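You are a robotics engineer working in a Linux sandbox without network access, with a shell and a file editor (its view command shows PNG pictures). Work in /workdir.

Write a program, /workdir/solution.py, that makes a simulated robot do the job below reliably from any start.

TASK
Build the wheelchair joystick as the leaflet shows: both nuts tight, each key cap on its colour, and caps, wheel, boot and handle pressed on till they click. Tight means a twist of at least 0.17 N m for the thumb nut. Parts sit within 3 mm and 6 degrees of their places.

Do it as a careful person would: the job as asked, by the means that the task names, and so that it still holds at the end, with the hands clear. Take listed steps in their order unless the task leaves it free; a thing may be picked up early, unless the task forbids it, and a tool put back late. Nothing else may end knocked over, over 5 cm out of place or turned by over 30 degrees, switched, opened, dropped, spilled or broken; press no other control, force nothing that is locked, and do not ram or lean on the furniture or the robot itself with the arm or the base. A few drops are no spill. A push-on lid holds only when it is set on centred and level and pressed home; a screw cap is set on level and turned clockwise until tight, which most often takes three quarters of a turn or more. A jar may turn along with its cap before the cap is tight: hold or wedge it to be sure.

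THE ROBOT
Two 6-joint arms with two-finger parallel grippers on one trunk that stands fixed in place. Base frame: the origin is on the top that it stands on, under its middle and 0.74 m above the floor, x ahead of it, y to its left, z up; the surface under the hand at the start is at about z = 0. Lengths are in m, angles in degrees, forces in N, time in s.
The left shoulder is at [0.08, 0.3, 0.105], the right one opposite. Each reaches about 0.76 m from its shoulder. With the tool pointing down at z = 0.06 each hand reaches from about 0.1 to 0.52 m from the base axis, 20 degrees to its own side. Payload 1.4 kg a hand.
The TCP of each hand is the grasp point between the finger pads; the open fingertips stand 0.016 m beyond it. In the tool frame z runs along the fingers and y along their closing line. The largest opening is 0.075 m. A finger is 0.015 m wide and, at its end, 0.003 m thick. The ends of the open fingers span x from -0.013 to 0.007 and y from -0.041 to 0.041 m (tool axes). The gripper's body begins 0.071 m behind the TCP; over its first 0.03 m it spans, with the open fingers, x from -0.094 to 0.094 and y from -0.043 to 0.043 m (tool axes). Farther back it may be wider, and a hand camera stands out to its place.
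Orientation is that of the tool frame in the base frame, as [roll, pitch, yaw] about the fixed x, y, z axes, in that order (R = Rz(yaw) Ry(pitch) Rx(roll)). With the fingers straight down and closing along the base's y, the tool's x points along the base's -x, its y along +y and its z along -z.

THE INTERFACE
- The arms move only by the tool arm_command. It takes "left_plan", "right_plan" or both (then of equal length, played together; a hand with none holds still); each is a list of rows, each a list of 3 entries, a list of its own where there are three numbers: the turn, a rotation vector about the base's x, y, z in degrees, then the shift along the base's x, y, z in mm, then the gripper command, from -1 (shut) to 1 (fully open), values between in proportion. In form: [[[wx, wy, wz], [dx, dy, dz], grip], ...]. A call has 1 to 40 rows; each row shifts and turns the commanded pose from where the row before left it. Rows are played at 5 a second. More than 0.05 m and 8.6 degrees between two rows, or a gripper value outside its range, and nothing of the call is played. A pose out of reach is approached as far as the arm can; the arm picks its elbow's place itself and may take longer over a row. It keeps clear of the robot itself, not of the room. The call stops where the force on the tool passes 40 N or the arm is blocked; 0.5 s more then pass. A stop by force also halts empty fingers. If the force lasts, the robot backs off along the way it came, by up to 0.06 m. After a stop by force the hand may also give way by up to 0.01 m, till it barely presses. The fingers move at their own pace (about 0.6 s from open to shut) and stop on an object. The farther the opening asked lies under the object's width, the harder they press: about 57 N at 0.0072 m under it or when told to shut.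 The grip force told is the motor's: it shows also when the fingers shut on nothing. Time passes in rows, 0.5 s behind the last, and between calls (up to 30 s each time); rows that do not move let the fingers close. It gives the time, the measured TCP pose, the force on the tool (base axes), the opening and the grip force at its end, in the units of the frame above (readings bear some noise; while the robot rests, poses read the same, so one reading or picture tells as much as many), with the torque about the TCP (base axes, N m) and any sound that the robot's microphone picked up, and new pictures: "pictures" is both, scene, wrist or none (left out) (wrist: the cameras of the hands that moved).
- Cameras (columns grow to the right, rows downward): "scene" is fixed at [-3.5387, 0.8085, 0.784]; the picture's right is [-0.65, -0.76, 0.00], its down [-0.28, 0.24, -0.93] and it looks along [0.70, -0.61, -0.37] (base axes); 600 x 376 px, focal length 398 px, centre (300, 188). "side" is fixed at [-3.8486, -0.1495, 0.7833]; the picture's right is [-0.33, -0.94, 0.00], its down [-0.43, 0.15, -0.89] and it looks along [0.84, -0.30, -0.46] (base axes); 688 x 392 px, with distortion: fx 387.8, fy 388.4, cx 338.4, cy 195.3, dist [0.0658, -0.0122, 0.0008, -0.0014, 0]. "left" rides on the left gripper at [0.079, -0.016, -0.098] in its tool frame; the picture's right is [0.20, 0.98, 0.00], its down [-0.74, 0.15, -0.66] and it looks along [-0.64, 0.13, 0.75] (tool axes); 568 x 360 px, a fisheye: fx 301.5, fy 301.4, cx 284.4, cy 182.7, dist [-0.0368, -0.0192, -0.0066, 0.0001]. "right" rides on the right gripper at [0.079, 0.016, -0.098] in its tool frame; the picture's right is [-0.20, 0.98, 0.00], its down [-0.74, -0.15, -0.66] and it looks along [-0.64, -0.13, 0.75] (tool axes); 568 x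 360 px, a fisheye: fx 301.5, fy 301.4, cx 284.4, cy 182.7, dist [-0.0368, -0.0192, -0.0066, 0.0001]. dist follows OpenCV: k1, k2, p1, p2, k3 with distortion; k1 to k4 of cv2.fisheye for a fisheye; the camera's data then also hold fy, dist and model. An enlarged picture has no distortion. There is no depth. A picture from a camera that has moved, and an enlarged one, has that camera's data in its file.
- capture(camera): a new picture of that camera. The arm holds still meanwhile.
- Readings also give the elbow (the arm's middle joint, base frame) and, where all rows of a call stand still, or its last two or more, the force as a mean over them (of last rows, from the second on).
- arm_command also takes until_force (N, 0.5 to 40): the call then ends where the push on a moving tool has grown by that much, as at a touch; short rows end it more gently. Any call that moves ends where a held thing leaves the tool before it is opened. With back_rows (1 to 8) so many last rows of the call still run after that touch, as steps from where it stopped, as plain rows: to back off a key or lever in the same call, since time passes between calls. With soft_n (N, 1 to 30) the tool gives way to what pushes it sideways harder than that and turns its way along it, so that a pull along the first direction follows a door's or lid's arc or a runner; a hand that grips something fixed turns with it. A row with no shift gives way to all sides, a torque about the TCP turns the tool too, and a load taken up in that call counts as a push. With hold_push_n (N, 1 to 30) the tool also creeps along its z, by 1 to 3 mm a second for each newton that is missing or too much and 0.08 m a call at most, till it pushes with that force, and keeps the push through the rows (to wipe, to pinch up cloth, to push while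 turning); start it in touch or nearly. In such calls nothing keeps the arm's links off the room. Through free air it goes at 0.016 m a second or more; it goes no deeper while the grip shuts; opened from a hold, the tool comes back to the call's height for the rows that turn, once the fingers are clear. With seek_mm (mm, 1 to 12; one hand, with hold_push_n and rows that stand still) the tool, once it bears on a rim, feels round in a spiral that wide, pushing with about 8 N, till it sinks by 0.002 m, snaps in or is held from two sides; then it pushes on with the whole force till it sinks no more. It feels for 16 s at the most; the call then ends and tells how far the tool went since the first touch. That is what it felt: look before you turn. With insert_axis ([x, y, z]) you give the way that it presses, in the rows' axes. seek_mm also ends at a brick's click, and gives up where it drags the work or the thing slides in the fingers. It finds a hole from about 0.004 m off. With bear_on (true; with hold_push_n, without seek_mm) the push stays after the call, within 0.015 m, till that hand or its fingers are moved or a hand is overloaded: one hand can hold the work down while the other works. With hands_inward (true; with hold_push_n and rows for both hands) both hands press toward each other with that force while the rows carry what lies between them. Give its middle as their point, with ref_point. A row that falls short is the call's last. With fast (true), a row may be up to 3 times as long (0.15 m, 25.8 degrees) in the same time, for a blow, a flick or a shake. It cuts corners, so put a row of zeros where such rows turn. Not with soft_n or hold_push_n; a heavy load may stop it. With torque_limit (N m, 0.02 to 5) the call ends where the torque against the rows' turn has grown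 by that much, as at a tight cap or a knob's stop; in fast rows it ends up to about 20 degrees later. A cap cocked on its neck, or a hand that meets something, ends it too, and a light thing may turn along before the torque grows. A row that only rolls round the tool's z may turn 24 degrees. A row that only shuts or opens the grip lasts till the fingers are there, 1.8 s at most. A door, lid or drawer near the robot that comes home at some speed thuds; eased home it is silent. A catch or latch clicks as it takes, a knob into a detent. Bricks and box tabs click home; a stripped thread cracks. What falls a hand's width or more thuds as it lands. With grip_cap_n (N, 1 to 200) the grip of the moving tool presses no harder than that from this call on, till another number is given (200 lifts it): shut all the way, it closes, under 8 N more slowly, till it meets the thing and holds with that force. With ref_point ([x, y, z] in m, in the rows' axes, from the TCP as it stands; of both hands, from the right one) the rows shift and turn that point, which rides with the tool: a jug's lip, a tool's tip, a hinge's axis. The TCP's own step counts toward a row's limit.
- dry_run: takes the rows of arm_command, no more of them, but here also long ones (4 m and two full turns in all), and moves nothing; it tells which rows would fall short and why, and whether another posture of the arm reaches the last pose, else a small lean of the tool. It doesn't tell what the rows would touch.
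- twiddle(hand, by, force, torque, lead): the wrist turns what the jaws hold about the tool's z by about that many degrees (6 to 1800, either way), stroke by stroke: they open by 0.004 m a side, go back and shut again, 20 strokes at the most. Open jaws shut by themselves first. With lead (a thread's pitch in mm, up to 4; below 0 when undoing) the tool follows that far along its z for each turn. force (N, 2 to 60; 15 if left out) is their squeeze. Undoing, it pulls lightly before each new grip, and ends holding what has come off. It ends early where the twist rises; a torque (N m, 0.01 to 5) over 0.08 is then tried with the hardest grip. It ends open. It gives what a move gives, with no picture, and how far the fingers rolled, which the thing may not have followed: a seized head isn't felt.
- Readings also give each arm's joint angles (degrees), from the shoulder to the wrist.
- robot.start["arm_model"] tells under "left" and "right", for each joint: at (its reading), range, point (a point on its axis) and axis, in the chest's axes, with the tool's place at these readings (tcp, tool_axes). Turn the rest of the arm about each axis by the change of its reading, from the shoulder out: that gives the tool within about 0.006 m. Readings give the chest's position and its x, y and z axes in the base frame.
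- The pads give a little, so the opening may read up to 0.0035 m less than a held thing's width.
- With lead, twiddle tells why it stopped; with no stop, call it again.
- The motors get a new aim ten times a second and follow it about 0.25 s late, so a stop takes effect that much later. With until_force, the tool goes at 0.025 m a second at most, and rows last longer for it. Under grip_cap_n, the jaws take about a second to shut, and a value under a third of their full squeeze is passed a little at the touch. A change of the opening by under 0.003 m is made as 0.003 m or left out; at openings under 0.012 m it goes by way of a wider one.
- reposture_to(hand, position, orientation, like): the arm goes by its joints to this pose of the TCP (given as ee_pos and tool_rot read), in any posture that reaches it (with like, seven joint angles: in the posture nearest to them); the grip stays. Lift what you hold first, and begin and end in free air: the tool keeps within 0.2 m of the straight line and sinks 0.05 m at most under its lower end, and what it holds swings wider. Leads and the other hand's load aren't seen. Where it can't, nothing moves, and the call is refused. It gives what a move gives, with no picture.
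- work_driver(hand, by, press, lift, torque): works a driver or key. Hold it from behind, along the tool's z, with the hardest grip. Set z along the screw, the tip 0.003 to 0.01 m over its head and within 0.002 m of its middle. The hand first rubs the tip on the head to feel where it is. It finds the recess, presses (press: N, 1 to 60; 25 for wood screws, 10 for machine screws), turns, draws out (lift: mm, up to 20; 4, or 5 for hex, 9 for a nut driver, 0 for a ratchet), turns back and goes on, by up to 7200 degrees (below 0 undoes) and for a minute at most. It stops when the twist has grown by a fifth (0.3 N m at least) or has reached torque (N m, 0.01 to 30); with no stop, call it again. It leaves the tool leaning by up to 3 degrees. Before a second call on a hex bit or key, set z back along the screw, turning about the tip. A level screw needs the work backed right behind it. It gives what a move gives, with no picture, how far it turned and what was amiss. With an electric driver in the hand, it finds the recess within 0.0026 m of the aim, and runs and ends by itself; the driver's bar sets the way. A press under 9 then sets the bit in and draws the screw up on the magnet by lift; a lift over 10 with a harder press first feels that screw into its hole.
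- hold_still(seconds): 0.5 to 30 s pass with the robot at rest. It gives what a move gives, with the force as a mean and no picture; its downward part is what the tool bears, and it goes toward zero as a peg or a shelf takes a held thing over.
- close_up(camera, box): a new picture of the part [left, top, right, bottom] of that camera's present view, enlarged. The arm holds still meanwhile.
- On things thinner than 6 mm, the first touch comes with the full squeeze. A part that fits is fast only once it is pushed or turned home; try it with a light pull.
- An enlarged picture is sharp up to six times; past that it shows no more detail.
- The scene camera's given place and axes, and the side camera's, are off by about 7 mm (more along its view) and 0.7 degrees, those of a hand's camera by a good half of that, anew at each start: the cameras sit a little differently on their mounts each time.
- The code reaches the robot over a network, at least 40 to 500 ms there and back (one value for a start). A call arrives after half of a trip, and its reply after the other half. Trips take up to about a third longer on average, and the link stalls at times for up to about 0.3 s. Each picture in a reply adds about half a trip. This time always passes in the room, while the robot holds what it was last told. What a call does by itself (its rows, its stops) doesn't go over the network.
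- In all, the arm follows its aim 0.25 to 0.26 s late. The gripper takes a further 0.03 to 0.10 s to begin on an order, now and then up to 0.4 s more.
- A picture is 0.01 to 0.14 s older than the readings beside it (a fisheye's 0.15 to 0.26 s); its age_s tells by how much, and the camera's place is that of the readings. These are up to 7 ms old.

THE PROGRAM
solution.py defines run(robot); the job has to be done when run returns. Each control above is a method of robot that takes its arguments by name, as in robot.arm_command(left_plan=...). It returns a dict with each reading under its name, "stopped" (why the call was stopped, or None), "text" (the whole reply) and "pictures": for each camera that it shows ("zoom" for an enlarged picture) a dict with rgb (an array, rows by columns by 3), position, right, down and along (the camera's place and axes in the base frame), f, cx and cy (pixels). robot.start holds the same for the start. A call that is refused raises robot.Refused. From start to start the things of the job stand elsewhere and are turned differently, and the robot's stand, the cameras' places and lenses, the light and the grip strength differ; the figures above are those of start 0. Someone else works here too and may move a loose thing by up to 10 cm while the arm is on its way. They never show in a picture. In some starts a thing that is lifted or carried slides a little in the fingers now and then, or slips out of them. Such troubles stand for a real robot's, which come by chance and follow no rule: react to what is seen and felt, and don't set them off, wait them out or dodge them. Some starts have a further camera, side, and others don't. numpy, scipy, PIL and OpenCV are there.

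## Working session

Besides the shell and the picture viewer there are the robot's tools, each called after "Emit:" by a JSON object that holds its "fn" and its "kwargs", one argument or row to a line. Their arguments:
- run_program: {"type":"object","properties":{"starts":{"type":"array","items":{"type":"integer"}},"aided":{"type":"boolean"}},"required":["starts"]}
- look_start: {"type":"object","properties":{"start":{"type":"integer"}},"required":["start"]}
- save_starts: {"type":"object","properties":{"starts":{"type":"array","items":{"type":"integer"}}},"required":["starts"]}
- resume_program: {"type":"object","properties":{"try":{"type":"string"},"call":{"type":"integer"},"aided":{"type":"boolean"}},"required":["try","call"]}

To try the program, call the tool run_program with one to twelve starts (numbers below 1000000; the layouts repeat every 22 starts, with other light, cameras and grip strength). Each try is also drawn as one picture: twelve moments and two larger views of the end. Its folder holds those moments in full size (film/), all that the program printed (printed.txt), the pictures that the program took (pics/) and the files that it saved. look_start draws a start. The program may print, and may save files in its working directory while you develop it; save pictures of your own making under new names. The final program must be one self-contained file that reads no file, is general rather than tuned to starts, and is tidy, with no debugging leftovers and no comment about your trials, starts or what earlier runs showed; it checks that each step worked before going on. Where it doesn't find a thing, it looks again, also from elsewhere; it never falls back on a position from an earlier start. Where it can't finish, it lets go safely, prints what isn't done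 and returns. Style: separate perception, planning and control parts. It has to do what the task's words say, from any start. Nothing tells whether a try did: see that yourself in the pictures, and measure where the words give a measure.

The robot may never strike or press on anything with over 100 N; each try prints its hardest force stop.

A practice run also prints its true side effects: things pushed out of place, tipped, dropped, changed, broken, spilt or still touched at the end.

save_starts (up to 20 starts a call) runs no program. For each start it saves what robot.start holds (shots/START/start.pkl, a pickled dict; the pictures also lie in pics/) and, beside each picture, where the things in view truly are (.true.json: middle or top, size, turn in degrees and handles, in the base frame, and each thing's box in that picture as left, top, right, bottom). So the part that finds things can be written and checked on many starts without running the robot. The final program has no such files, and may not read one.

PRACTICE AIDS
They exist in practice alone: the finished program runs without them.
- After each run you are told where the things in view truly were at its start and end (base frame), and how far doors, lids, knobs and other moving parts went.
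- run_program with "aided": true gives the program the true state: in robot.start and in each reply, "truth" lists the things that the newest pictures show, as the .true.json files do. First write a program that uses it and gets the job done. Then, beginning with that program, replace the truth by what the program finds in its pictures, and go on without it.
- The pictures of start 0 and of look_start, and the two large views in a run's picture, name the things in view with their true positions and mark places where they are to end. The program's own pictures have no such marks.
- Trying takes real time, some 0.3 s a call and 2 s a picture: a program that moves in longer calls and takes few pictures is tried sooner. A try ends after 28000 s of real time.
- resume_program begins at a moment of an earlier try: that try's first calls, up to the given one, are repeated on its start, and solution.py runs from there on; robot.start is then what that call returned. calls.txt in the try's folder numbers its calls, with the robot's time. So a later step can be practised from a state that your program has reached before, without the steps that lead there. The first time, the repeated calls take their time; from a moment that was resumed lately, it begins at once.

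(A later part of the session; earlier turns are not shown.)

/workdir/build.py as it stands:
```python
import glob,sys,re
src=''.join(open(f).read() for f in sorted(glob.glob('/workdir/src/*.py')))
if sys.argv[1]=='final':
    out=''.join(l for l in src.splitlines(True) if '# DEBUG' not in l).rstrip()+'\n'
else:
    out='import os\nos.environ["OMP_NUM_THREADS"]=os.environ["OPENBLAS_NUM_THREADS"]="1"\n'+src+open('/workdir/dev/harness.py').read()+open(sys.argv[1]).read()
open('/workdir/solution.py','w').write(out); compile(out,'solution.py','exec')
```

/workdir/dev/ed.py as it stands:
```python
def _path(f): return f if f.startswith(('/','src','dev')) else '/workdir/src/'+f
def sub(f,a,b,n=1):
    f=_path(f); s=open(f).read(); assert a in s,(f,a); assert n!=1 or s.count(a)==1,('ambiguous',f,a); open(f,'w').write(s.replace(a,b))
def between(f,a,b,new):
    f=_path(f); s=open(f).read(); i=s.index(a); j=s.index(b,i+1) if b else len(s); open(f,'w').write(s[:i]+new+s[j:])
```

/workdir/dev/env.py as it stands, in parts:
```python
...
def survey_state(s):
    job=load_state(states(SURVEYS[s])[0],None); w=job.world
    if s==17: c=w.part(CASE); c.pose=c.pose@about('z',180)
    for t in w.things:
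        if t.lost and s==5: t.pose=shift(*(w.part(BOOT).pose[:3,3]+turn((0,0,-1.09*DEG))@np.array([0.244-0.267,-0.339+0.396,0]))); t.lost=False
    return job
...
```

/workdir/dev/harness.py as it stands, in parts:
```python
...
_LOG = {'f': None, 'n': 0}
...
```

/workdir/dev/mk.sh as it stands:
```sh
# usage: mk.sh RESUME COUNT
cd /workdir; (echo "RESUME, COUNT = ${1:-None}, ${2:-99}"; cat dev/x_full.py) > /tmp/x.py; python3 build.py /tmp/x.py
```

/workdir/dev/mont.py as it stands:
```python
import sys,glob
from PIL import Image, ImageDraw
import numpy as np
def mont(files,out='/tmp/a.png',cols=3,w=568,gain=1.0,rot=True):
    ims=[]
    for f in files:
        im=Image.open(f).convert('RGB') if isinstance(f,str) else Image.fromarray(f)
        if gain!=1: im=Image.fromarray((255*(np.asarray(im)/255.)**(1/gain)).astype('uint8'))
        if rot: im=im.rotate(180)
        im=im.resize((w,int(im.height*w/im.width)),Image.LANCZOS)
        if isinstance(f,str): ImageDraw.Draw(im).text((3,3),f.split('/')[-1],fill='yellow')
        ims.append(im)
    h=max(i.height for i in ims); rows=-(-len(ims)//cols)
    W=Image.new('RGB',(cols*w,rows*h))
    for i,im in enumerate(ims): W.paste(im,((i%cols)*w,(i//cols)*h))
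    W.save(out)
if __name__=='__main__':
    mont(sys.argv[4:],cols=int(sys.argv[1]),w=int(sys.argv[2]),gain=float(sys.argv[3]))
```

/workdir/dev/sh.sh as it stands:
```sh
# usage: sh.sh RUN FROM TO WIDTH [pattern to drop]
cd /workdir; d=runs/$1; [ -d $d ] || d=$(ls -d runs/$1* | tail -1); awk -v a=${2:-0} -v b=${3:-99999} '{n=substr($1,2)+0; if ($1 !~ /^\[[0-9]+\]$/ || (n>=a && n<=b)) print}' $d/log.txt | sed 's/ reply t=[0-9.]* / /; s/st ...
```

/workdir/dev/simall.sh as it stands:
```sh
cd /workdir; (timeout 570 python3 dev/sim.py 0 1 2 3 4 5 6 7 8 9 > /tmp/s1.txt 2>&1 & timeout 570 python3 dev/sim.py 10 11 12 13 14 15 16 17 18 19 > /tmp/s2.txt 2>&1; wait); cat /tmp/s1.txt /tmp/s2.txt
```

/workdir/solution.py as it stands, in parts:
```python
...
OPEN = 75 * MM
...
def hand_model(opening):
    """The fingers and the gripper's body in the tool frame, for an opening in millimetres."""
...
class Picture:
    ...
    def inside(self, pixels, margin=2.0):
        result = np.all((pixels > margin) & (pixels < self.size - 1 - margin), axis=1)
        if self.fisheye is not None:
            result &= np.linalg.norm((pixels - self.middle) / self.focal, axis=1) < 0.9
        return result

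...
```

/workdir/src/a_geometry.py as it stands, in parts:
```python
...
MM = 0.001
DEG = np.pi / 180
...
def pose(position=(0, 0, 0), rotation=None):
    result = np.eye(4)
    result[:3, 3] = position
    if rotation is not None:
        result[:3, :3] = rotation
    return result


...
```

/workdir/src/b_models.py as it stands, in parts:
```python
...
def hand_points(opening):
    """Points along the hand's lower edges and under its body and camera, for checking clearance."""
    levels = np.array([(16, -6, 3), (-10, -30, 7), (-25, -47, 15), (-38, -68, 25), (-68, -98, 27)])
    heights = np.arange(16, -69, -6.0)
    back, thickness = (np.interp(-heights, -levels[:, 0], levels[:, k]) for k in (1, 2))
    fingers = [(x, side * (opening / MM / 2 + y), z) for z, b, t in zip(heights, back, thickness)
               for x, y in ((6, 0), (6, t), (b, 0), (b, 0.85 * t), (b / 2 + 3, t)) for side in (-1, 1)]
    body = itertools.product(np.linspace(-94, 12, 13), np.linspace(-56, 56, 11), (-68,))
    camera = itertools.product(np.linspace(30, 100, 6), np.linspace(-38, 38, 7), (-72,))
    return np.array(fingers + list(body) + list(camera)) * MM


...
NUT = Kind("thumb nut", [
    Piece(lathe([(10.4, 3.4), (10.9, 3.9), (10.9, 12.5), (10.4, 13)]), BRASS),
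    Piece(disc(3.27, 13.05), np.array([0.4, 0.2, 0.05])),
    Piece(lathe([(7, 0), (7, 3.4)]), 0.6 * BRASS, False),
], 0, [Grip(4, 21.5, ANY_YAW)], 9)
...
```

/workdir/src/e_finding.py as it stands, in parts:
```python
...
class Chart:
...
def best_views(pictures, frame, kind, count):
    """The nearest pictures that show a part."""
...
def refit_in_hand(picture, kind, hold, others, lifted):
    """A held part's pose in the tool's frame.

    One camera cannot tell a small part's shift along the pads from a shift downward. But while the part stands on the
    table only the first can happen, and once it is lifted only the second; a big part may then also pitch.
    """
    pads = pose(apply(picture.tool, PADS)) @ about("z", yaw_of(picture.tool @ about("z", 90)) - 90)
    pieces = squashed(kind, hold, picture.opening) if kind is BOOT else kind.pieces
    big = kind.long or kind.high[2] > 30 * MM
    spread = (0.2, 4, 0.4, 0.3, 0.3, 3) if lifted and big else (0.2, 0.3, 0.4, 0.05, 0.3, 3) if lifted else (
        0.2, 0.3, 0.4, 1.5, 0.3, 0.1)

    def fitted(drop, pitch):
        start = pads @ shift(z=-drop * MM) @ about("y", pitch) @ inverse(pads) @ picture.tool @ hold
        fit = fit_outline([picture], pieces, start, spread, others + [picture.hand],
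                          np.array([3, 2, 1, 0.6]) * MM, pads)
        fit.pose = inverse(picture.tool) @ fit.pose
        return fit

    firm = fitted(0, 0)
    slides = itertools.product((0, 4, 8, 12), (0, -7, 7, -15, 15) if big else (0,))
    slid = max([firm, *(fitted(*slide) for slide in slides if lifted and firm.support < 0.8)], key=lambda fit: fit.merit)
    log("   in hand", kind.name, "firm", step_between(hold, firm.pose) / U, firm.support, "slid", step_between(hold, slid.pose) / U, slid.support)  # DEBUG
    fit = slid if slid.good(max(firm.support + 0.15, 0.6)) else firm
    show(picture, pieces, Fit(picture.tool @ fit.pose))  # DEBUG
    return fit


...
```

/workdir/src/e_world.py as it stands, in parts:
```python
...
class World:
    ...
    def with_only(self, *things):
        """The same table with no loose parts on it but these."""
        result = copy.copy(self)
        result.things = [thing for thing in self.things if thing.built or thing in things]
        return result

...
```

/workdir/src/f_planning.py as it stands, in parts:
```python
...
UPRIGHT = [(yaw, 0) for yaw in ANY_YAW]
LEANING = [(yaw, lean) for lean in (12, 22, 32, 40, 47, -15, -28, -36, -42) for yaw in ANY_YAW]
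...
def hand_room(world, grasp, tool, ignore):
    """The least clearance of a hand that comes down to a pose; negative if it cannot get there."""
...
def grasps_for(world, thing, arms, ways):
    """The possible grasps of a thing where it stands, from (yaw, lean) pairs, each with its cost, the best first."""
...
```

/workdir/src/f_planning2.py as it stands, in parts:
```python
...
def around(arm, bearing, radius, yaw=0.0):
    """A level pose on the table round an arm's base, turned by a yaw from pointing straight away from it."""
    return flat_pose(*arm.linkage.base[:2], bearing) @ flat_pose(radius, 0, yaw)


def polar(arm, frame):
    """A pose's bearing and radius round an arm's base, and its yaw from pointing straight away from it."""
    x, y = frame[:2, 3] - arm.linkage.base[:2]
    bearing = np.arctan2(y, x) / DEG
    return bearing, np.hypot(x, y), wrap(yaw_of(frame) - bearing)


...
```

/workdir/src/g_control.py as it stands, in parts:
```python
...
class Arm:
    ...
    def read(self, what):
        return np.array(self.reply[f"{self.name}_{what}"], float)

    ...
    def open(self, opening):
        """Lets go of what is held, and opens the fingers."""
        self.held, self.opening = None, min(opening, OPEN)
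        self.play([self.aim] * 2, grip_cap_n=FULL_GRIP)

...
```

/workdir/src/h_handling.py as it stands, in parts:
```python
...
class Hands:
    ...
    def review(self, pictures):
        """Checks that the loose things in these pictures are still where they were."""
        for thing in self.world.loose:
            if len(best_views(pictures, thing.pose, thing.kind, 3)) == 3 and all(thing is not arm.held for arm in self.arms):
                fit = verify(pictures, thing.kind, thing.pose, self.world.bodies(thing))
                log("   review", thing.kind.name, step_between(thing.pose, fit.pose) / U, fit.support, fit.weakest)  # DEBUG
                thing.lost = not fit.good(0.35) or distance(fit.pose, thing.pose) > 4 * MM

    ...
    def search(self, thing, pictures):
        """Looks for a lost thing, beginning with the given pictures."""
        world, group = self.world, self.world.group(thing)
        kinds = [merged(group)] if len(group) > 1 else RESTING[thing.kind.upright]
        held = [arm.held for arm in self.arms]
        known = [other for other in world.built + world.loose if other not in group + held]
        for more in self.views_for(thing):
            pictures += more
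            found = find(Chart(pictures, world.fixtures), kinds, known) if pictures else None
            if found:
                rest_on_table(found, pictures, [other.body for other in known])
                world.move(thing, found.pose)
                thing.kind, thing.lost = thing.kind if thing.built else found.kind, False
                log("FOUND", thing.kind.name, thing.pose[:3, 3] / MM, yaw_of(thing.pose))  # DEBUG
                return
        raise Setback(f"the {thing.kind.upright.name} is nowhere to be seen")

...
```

```bash
cd /workdir && sh dev/simall.sh; for a in "031_start15 250 260" "031_start9 140 148" "034_start9 792 801" "035_start13 748 757" "035_start16 236 244"; do echo "== $a"; sh dev/sh.sh $a 150 "candidate|miss|dry|look|in hand" | tail -9; done
```

```text
0 ok 23s bench(-51,0.29,0) case:r0>(-51,0.29) nut:r-36!3.3>(16,0.30) handle:r0~>(16,0.30) handle:r-33>(16,0.30)
1 ok 29s bench(-45,0.28,0) case:r0>(-45,0.28) board:l40>(76,0.30) cover:l0>(76,0.32) handle:l0~>(48,0.30) handle:r-33>(48,0.30)
2 ok 29s bench(-51,0.30,10) case:r0>(-51,0.30) board:r-15>(-12,0.32) unit:l0>(80,0.36) handle:r0~>(0,0.30) handle:r-27>(0,0.30)
3 ok 20s bench(-33,0.30,0) case:r0>(-33,0.30) cover:l0>(72,0.30) handle:r0>(-68,0.30) handle:r-33>(-68,0.30)
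4 ok 12s bench(33,0.27,10) case:r0>(33,0.27) handle:r-33>(-60,0.30)
5 FAIL the thumb nut cannot be brought within reach 214s bench(33,0.27,0) case:r0>(33,0.27) board:r0>(-16,0.30) unit:r40>(-16,0.30) cover:l0>(72,0.30) case:r0>(-51,0.29) case:r0>(33,0.27) case:r0>(-51,0.29) case:r0>(33,0.27) case:r0>(-51,0.29) case:r0>(33,0.27) case:r0>(-51,0.29) case:r0>(33,0.27)
6 ok 18s bench(-48,0.31,10) case:r0>(-48,0.31) board:r0>(52,0.28) handle:r-33~>(20,0.30)
7 ok 21s bench(-42,0.30,10) case:r0>(-42,0.30) boot:r32>(-12,0.30) handle:r-33>(4,0.30)
8 ok 22s bench(-15,0.30,0) case:r0>(-15,0.30) board:r0>(36,0.30) cover:l0>(44,0.30) handle:r0>(-56,0.30) handle:r-33>(-56,0.30)
9 ok 28s bench(-45,0.30,0) case:r0>(-45,0.30) board:r0>(28,0.30) nut:r12>(0,0.30) handle:r0~>(-12,0.30) handle:r-33>(-12,0.30)
10 ok 24s bench(-21,0.29,0) case:r0>(-21,0.29) board:r32>(48,0.30) nut:r32>(28,0.30) handle:r0>(8,0.30) handle:r-33>(8,0.30)
11 ok 36s bench(-54,0.29,0) case:r0>(-54,0.29) board:r-15>(72,0.32) handle:r0>(16,0.30) handle:r-27>(16,0.30)
12 ok 37s bench(-3,0.29,0) case:r22>(-3,0.29) board:l0>(52,0.32) unit:l-36>(76,0.34) cover:l0>(48,0.36) nut:l0>(64,0.30) yellow:l0>(56,0.30) boot:l0>(56,0.30) handle:r-27>(32,0.30)
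13 ok 16s bench(-27,0.29,0) case:r0>(-27,0.29) cover:l0>(64,0.34) handle:r-33>(28,0.30)
14 ok 24s bench(-30,0.28,10) case:r0>(-30,0.28) board:l0>(56,0.30) unit:l0>(60,0.30) cover:l0>(60,0.32) handle:r0>(-4,0.30) handle:r-27>(-4,0.30)
15 ok 41s bench(-27,0.29,10) case:r0>(-27,0.29) board:l0>(60,0.32) cover:l0>(72,0.34) green:l0>(68,0.30) wheel:r-28>(76,0.30) boot:l0>(60,0.30) handle:r0>(16,0.30) handle:r-27>(16,0.30)
16 ok 14s bench(-18,0.30,-10) case:r0>(-18,0.30) board:l0>(72,0.34) handle:r-27~>(44,0.30)
17 ok 24s bench(-27,0.30,-20) case:r0>(-27,0.30) board:r0>(-56,0.30) yellow:r32>(-4,0.30) handle:r0>(-52,0.30) handle:r-33>(-52,0.30)
18 ok 24s bench(0,0.29,0) case:l0>(64,0.38) case:r0>(0,0.29) board:l0>(68,0.32) unit:l0>(68,0.30) cover:l0>(64,0.32) handle:r-33~>(76,0.30)
19 ok 17s bench(-18,0.29,0) case:r0>(-18,0.29) board:r0>(-40,0.30) nut:r32>(4,0.30) handle:r-33>(-40,0.30)
== 031_start15 250 260
[254] left z=42.6 lag=[-0.03 -0.23 -0.04 -0.82 -0.54 0.5 ] F=[-0.2 0.5 0.7] Tz=[0. 0.03 0. ] w=75 gf=0.1 
[255] left z=25.7 lag=[0.05 -0.18 -0.09 -0.27 -0.88 0.33] F=[0.2 1.1 0.8] Tz=[0. 0.03 -0.03] w=75 gf=0.0 
[256] left z=19.5 lag=[0.09 -0.33 -0.15 0.35 -0.57 1.09] F=[0.4 -0.9 0.5] Tz=[-0.02 0.01 -0.01] w=75 gf=0.1 
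[257] left z=19.1 lag=[0.01 -0.21 -0.05 -0.55 -0.27 0.59] F=[0.7 0.2 0.5] Tz=[0. 0.06 -0.03] w=55 gf=55.5 
[259] TRUTH joystick cover [332. 341. 10.] yaw 83.000 tilt 0 moved [-1. 0. 0.]
[259] left z=44.6 lag=[-0.11 0.23 0.16 -1.38 -0.24 -1.98] F=[0.3 -1.1 -1.9] Tz=[0.05 0. -0.04] w=0 gf=36.6 stop=stopped in row 9 (left hand): the held
[259] SETBACK the cover slipped out of the fingers
[260] left z=44.4 lag=[-0. 0. -0.1 0.1 -0.5 -0.2] F=[1. -0.3 -0.6] Tz=[-0.02 -0.01 0. ] w=10 gf=0.0 

== 031_start9 140 148
[143] right z=27.7 lag=[0.12 -0.09 -0.1 0.14 1.62 1.68] F=[1.4 0.7 1.3] Tz=[0. 0.1 -0.02] w=56 gf=54.4 
[145] TRUTH joystick case [356. -211. 28.] yaw -49.000 tilt 0 moved [0. -1. 0.]
[145] right z=50.8 lag=[-0.06 0.43 -0.09 -0.77 0.79 -3.22] F=[0.1 0.7 -1. ] Tz=[-0.03 -0.01 -0.03] w=55 gf=53.0 
[145] PUT case [265.16 -504.86 0. ] -45.000
[147] TRUTH joystick case [352. -214. 28.] yaw -47.000 tilt 0 moved [-4. -3. 0.]
[147] right z=64.7 lag=[1.33 0.08 -3.71 88.09 299.87 10.46] F=[-3.1 -0.6 -0.2] Tz=[0. -0.01 0.02] w=0 gf=41.7 stop=stopped in row 3 (right hand): the 
[147] SETBACK the case slipped out of the fingers
[148] right z=65.2 lag=[0.01 0.14 0.1 -0.4 0.4 0.5 ] F=[-0.5 0. -1. ] Tz=[-0.03 -0.03 -0.02] w=10 gf=0.0 

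== 034_start9 792 801
[796] right z=23.6 lag=[0.22 -0.54 0.44 -2.09 -0.63 -1.76] F=[1. 0.4 -0.1] Tz=[0.04 0.03 -0.02] w=30 gf=54.0 
[798] TRUTH stick handle [352. -360. 40.] yaw 139.000 tilt 79 moved [-3. 5. 25.]
[798] right z=49.0 lag=[0.12 -0.04 0.51 -3.1 -2.87 -4.3 ] F=[-0.3 0.6 -0.5] Tz=[0.01 0. 0.06] w=30 gf=53.4 
[798] PUT handle [353.54 -362.17 0. ] -12.000
[800] TRUTH stick handle [423. -383. 14.] yaw 179.000 tilt 80 moved [71. -23. -26.]
[800] right z=109.1 lag=[-67.97 59.75 92.12 -8.13 18.4 20.4 ] F=[-0.5 0.5 -0.7] Tz=[-0.04 0.01 -0.05] w=0 gf=38.8 stop=stopped in row 7 (right hand): 
[800] SETBACK the handle slipped out of the fingers
[801] TRUTH stick handle [422. -384. 14.] yaw 148.000 tilt 79 moved [-1. -1. 0.]
[801] right z=109.1 lag=[0. 0. 0. 0.1 0.2 0. ] F=[0.2 0.7 -0.4] Tz=[-0.02 0.03 0.01] w=10 gf=0.0 
== 035_start13 748 757
[751] right z=17.5 lag=[-0.48 0.03 -0.24 -1.5 -1.12 -4.82] F=[-0.9 0.1 -0.2] Tz=[-0.03 0.02 -0.04] w=64 gf=0.0 
[752] right z=20.3 lag=[-0.33 -0.35 -0.16 -0.47 -0.5 -3.73] F=[-0.7 -0.8 0. ] Tz=[-0.04 0. 0. ] w=64 gf=0.2 
[753] right z=19.5 lag=[-0.36 -0.27 -0.18 -0.14 -0.15 -3.44] F=[1. -0.6 -0.5] Tz=[-0.01 0.01 -0.03] w=64 gf=0.0 
[754] TRUTH rubber boot [362. -162. 13.] yaw 15.000 tilt 0 moved [-1. 1. 0.]
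[754] right z=20.9 lag=[-0.34 -0.05 0.02 -0.74 0.25 -2.04] F=[0.3 0.8 0.5] Tz=[-0.01 0.02 0.01] w=34 gf=16.3 
[756] TRUTH rubber boot [363. -162. 13.] yaw 16.000 tilt 0 moved [1. 0. 0.]
[756] right z=48.7 lag=[-0.21 -0.11 0.12 0.01 1.17 -2.25] F=[1.7 -0.4 0.8] Tz=[-0.03 0.01 0.04] w=14 gf=0.1 stop=stopped in row 9 (right hand): the he
[756] SETBACK the rubber boot slipped out of the fingers
[757] right z=48.6 lag=[-0.13 0.06 -0. 0. -0.4 -0.1 ] F=[0.5 -0.1 0.9] Tz=[0.02 -0.03 0.01] w=24 gf=0.1 
== 035_start16 236 244
[236] right z=53.4 lag=[0.12 -0.08 0.01 0.15 -1.98 2.69] F=[0.9 -0.5 -0.3] Tz=[-0.05 0.02 -0.01] w=75 gf=0.0 
[238] right z=42.3 lag=[0.23 -0.07 0.12 0.33 -2.28 1.89] F=[-0.3 -0.6 0.1] Tz=[-0.02 -0.03 0.03] w=75 gf=0.0 
[239] right z=26.6 lag=[0.08 -0.23 0.23 0.4 -1.71 2.75] F=[0.2 -0.2 -0.2] Tz=[0.03 0.04 -0.01] w=75 gf=0.0 
[240] right z=18.3 lag=[-0.15 -0.01 -0.04 0.54 -1.98 2.25] F=[0.1 0.1 0.3] Tz=[-0.06 0.02 -0.02] w=75 gf=0.1 
[241] right z=18.3 lag=[-0.11 -0.2 0.05 0.64 -1.98 2.25] F=[-0.2 1.9 1.1] Tz=[-0.05 0.05 0. ] w=55 gf=57.2 
[243] TRUTH joystick cover [249. -129. 10.] yaw 106.000 tilt 0 moved [4. 1. 0.]
[243] right z=45.2 lag=[-0.38 0.06 0.17 1.33 -1.35 1.05] F=[-0.3 0. -0.2] Tz=[-0.02 -0.03 -0.01] w=0 gf=42.7 stop=stopped in row 8 (right hand): the h
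[243] SETBACK the cover slipped out of the fingers
[244] right z=45.2 lag=[0. 0. 0. 0.1 0. 0. ] F=[-0.7 0.4 -0.1] Tz=[-0.01 0.03 -0.01] w=10 gf=0.0 
```

```bash
cd /workdir && cat > /tmp/e.py <<'EOF'
exec(open('/workdir/dev/ed.py').read())
sub('b_models.py','''(-25, -47, 15), (-38, -68, 25), (-68, -98, 27)])''','''(-25, -44, 14.5), (-46, -68, 25), (-68, -94, 27)])''')
sub('b_models.py','(b, 0.85 * t)','(b, 0.9 * t)')
EOF
python3 /tmp/e.py; sh dev/simall.sh
```

```text
0 ok 38s bench(-51,0.29,0) case:r0>(-51,0.29) nut:r-36!3.3>(16,0.30) handle:r0~>(16,0.30) handle:r-33>(16,0.30)
1 ok 29s bench(-45,0.28,0) case:r0>(-45,0.28) board:l40>(76,0.30) cover:l0>(76,0.32) handle:l0~>(48,0.30) handle:r-33>(48,0.30)
2 ok 28s bench(-51,0.30,10) case:r0>(-51,0.30) board:r-15>(-12,0.32) unit:l0>(80,0.36) handle:r0~>(0,0.30) handle:r-27>(0,0.30)
3 ok 19s bench(-33,0.30,0) case:r0>(-33,0.30) cover:l0>(72,0.30) handle:r0>(-68,0.30) handle:r-33>(-68,0.30)
4 ok 12s bench(33,0.27,10) case:r0>(33,0.27) handle:r-33>(-60,0.30)
5 ok 39s bench(33,0.27,0) case:r0>(33,0.27) board:r0>(-16,0.30) unit:r40>(-16,0.30) cover:l0>(72,0.30) nut:r-42!3.4>(-16,0.30) nut:r12>(-16,0.30) handle:r-33~>(-8,0.30)
6 ok 15s bench(-48,0.31,10) case:r0>(-48,0.31) board:r0>(52,0.28) handle:r-33~>(20,0.30)
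7 ok 17s bench(-42,0.30,10) case:r0>(-42,0.30) boot:r32>(-12,0.30) handle:r-33>(4,0.30)
8 ok 22s bench(-15,0.30,0) case:r0>(-15,0.30) board:r0>(36,0.30) cover:l0>(44,0.30) handle:r0>(-56,0.30) handle:r-33>(-56,0.30)
9 ok 23s bench(-45,0.30,0) case:r0>(-45,0.30) board:r0>(28,0.30) nut:r12>(0,0.30) handle:r0~>(-12,0.30) handle:r-33>(-12,0.30)
10 ok 34s bench(-21,0.29,0) case:r0>(-21,0.29) board:r-36>(60,0.24) nut:r32>(28,0.30) handle:r0>(8,0.30) handle:r-33>(8,0.30)
11 ok 40s bench(-54,0.29,0) case:r0>(-54,0.29) board:r-15>(72,0.32) handle:r0>(16,0.30) handle:r-27>(16,0.30)
12 ok 34s bench(-3,0.29,0) case:r22>(-3,0.29) board:l0>(52,0.32) unit:l-36>(76,0.34) cover:l0>(48,0.36) nut:l0>(64,0.30) yellow:l0>(56,0.30) boot:l0>(56,0.30) handle:r-27>(32,0.30)
13 ok 16s bench(-27,0.29,0) case:r0>(-27,0.29) cover:l0>(64,0.34) handle:r-33>(28,0.30)
14 ok 20s bench(-30,0.28,10) case:r0>(-30,0.28) board:l0>(56,0.30) unit:l0>(60,0.30) cover:l0>(60,0.32) handle:r0>(-4,0.30) handle:r-27>(-4,0.30)
15 ok 36s bench(-27,0.29,10) case:r0>(-27,0.29) board:l0>(60,0.32) cover:l0>(72,0.34) green:l0>(68,0.30) wheel:r-28>(76,0.30) boot:l0>(60,0.30) handle:r0>(16,0.30) handle:r-27>(16,0.30)
16 ok 14s bench(-18,0.30,-10) case:r0>(-18,0.30) board:l0>(72,0.34) handle:r-27~>(44,0.30)
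17 ok 24s bench(-27,0.30,-20) case:r0>(-27,0.30) board:r0>(-56,0.30) yellow:r32>(-4,0.30) handle:r0>(-52,0.30) handle:r-33>(-52,0.30)
18 ok 22s bench(0,0.29,0) case:l0>(64,0.38) case:r0>(0,0.29) board:l0>(68,0.32) unit:l0>(68,0.30) cover:l0>(64,0.32) handle:r-33~>(76,0.30)
19 ok 15s bench(-18,0.29,0) case:r0>(-18,0.29) board:r0>(-40,0.30) nut:r32>(4,0.30) handle:r-33>(-40,0.30)
```

```bash
cd /workdir && cat > /tmp/t4.py <<'EOF'
exec(open('/workdir/dev/env.py').read())
_LOG['quiet']=True
for s in (0,5):
    job=survey_state(s); w=job.world; arm=job.right
    nut=min((t for t in w.things if t.kind is NUT),key=lambda t:polar(arm,t.pose)[1])
    print(s,polar(arm,nut.pose)[:2], arm.calibration.values[:6]/DEG)
    w2=w.with_only(nut); w2.things=[nut]; job.left.parked=False
    b,r,_=polar(arm,nut.pose)
    for dr in (-20,-15,-10,-5,0,5,10,20):
        nut.pose=around(arm,b,r+dr*MM,0)
        row=[]
        for yaw0 in (0,7):
            nut.pose=around(arm,b,r+dr*MM,yaw0)
            g=grasps_for(w2,nut,[arm],UPRIGHT+LEANING)
            row.append([(round(c,1),x.yaw,x.lean,round(hand_room(w2,x,nut.pose@x.tool,[nut])/MM,1)) for c,x in g[:3]]+[len(g)])
        print('  ',dr,row[0],row[1][-1])
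EOF
python3 /tmp/t4.py
```

```text
0 (np.float64(-31.114125612481658), np.float64(0.08350308233966613)) [-1.68  0.38 -0.53  2.77  1.66  1.39]
   -20 [0] 0
   -15 [(np.float64(2.9), 0, -42, np.float64(5.2)), (np.float64(3.1), 15, -42, np.float64(4.3)), (np.float64(3.1), 345, -42, np.float64(4.2)), 6] 4
   -10 [(np.float64(2.8), 0, -42, np.float64(5.5)), (np.float64(2.8), 345, -42, np.float64(5.5)), (np.float64(2.8), 15, -42, np.float64(5.5)), 6] 8
   -5 [(np.float64(2.8), 0, -42, np.float64(5.5)), (np.float64(2.8), 345, -42, np.float64(5.5)), (np.float64(2.8), 15, -42, np.float64(5.5)), 10] 8
   0 [(np.float64(2.5), 0, -36, np.float64(5.7)), (np.float64(2.8), 0, -42, np.float64(5.5)), (np.float64(2.8), 345, -42, np.float64(5.5)), 20] 14
   5 [(np.float64(1.7), 0, -36, np.float64(10.2)), (np.float64(1.8), 345, -36, np.float64(8.9)), (np.float64(1.9), 15, -36, np.float64(8.7)), 19] 30
   10 [(np.float64(1.5), 0, -36, np.float64(13.0)), (np.float64(1.5), 345, -36, np.float64(13.0)), (np.float64(1.5), 15, -36, np.float64(13.0)), 45] 40
   20 [(np.float64(1.2), 285, -28, np.float64(13.4)), (np.float64(1.2), 75, -28, np.float64(13.4)), (np.float64(1.3), 75, -15, np.float64(7.6)), 62] 54
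5 (np.float64(-11.944736063337308), np.float64(0.07553835776519559)) [-0.83  0.35 -0.39  2.35 -1.4  -1.23]
   -20 [0] 0
   -15 [0] 0
   -10 [(np.float64(3.3), 0, -42, np.float64(3.8)), (np.float64(4.0), 0, -42, np.float64(3.8)), 2] 2
   -5 [(np.float64(2.8), 0, -42, np.float64(5.5)), (np.float64(2.8), 15, -42, np.float64(5.5)), (np.float64(2.8), 345, -42, np.float64(5.5)), 6] 6
   0 [(np.float64(2.8), 0, -42, np.float64(5.5)), (np.float64(2.8), 15, -42, np.float64(5.5)), (np.float64(2.8), 345, -42, np.float64(5.5)), 10] 8
   5 [(np.float64(2.8), 0, -42, np.float64(5.5)), (np.float64(2.8), 15, -42, np.float64(5.5)), (np.float64(2.8), 345, -42, np.float64(5.5)), 12] 16
   10 [(np.float64(1.8), 0, -36, np.float64(8.9)), (np.float64(2.4), 15, -36, np.float64(5.9)), (np.float64(2.7), 345, -36, np.float64(4.9)), 19] 18
   20 [(np.float64(1.5), 0, -36, np.float64(13.0)), (np.float64(1.5), 15, -36, np.float64(13.0)), (np.float64(1.5), 345, -36, np.float64(13.0)), 45] 42
```

```bash
cd /workdir && python3 build.py final && awk 'length>120{print FILENAME": "FNR": "$0}' solution.py; python3 - <<'EOF'
import ast,re,collections
s=open('/workdir/solution.py').read(); t=ast.parse(s)
names=[n.name for n in ast.walk(t) if isinstance(n,(ast.FunctionDef,ast.ClassDef))]+[x.id for n in t.body if isinstance(n,ast.Assign) for tg in n.targets for x in ast.walk(tg) if isinstance(x,ast.Name)]
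attrs=[n.attr for n in ast.walk(t) if isinstance(n,ast.Attribute) and isinstance(n.ctx,ast.Store)]
for n in set(names+attrs):
    if len(re.findall(r'\b'+n+r'\b',s))<2: print('unused',n)
loads={n.attr for n in ast.walk(t) if isinstance(n,ast.Attribute) and isinstance(n.ctx,ast.Load)}
print('attrs never read',set(attrs)-loads)
print(len(s.splitlines()))
EOF
python3 -m pyflakes solution.py 2>&1 | head; grep -n "log(\|show(\|note(self)\|DEBUG" solution.py
```

```text
solution.py: 228:         return np.array([heading, shoulder, bend + self.crank, pitch + np.pi - shoulder - bend - self.crank, sway, roll])
solution.py: 1011:     return cv2.GaussianBlur(layers[..., :3], (0, 0), 0.8), inside + (outer - inner) * inside.sum() / (outer - inner).sum()
solution.py: 1094:     slid = max([firm, *(fitted(*slide) for slide in slides if lifted and firm.support < 0.8)], key=lambda fit: fit.merit)
solution.py: 1214:         others = [(hand_model(round(OPEN / MM)), other.tool) for other in self.arms if other is not arm and other.parked]
solution.py: 1946:             if len(best_views(pictures, thing.pose, thing.kind, 3)) == 3 and all(thing is not arm.held for arm in self.arms):
unused run
attrs never read set()
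2377
python3.13: No module named pyflakes
856:    return np.log(rgb[..., ::2] + 4.0) - np.log(rgb[..., 1:2] + 4.0)
1121:        steps += [step for step in np.abs(np.diff(np.log(profile[::2] + 0.02), 2)) if np.isfinite(step)]
```

```bash
cd /workdir && cat > /tmp/e.py <<'EOF'
exec(open('/workdir/dev/ed.py').read())
sub('b_arm_model.py','''        return np.array([heading, shoulder, bend + self.crank, pitch + np.pi - shoulder - bend - self.crank, sway, roll])
''','''        elbow = bend + self.crank
        return np.array([heading, shoulder, elbow, pitch + np.pi - shoulder - elbow, sway, roll])
''')
sub('e_finding.py','''    return cv2.GaussianBlur(layers[..., :3], (0, 0), 0.8), inside + (outer - inner) * inside.sum() / (outer - inner).sum()
''','''    ring = outer - inner
    return cv2.GaussianBlur(layers[..., :3], (0, 0), 0.8), inside + ring * inside.sum() / ring.sum()
''')
sub('e_finding.py','''    slides = itertools.product((0, 4, 8, 12), (0, -7, 7, -15, 15) if big else (0,))
    slid = max([firm, *(fitted(*slide) for slide in slides if lifted and firm.support < 0.8)], key=lambda fit: fit.merit)
''','''    drops = (0, 4, 8, 12) if lifted and firm.support < 0.8 else ()
    slides = itertools.product(drops, (0, -7, 7, -15, 15) if big else (0,))
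    slid = max([firm, *itertools.starmap(fitted, slides)], key=lambda fit: fit.merit)
''')
sub('e_world.py','''        others = [(hand_model(round(OPEN / MM)), other.tool) for other in self.arms if other is not arm and other.parked]
        return others + self.bodies''','''        hands = [(hand_model(round(OPEN / MM)), other.tool) for other in self.arms if other is not arm and other.parked]
        return hands + self.bodies''')
sub('h_handling.py','''        for thing in self.world.loose:
            if len(best_views(pictures, thing.pose, thing.kind, 3)) == 3 and all(thing is not arm.held for arm in self.arms):
''','''        held = [arm.held for arm in self.arms]
        for thing in self.world.loose:
            if thing not in held and len(best_views(pictures, thing.pose, thing.kind, 3)) == 3:
''')
EOF
python3 /tmp/e.py; python3 build.py final && awk 'length>120{print FILENAME": "FNR": "$0}' solution.py; sh dev/mk.sh
```

```text
(no output)
```

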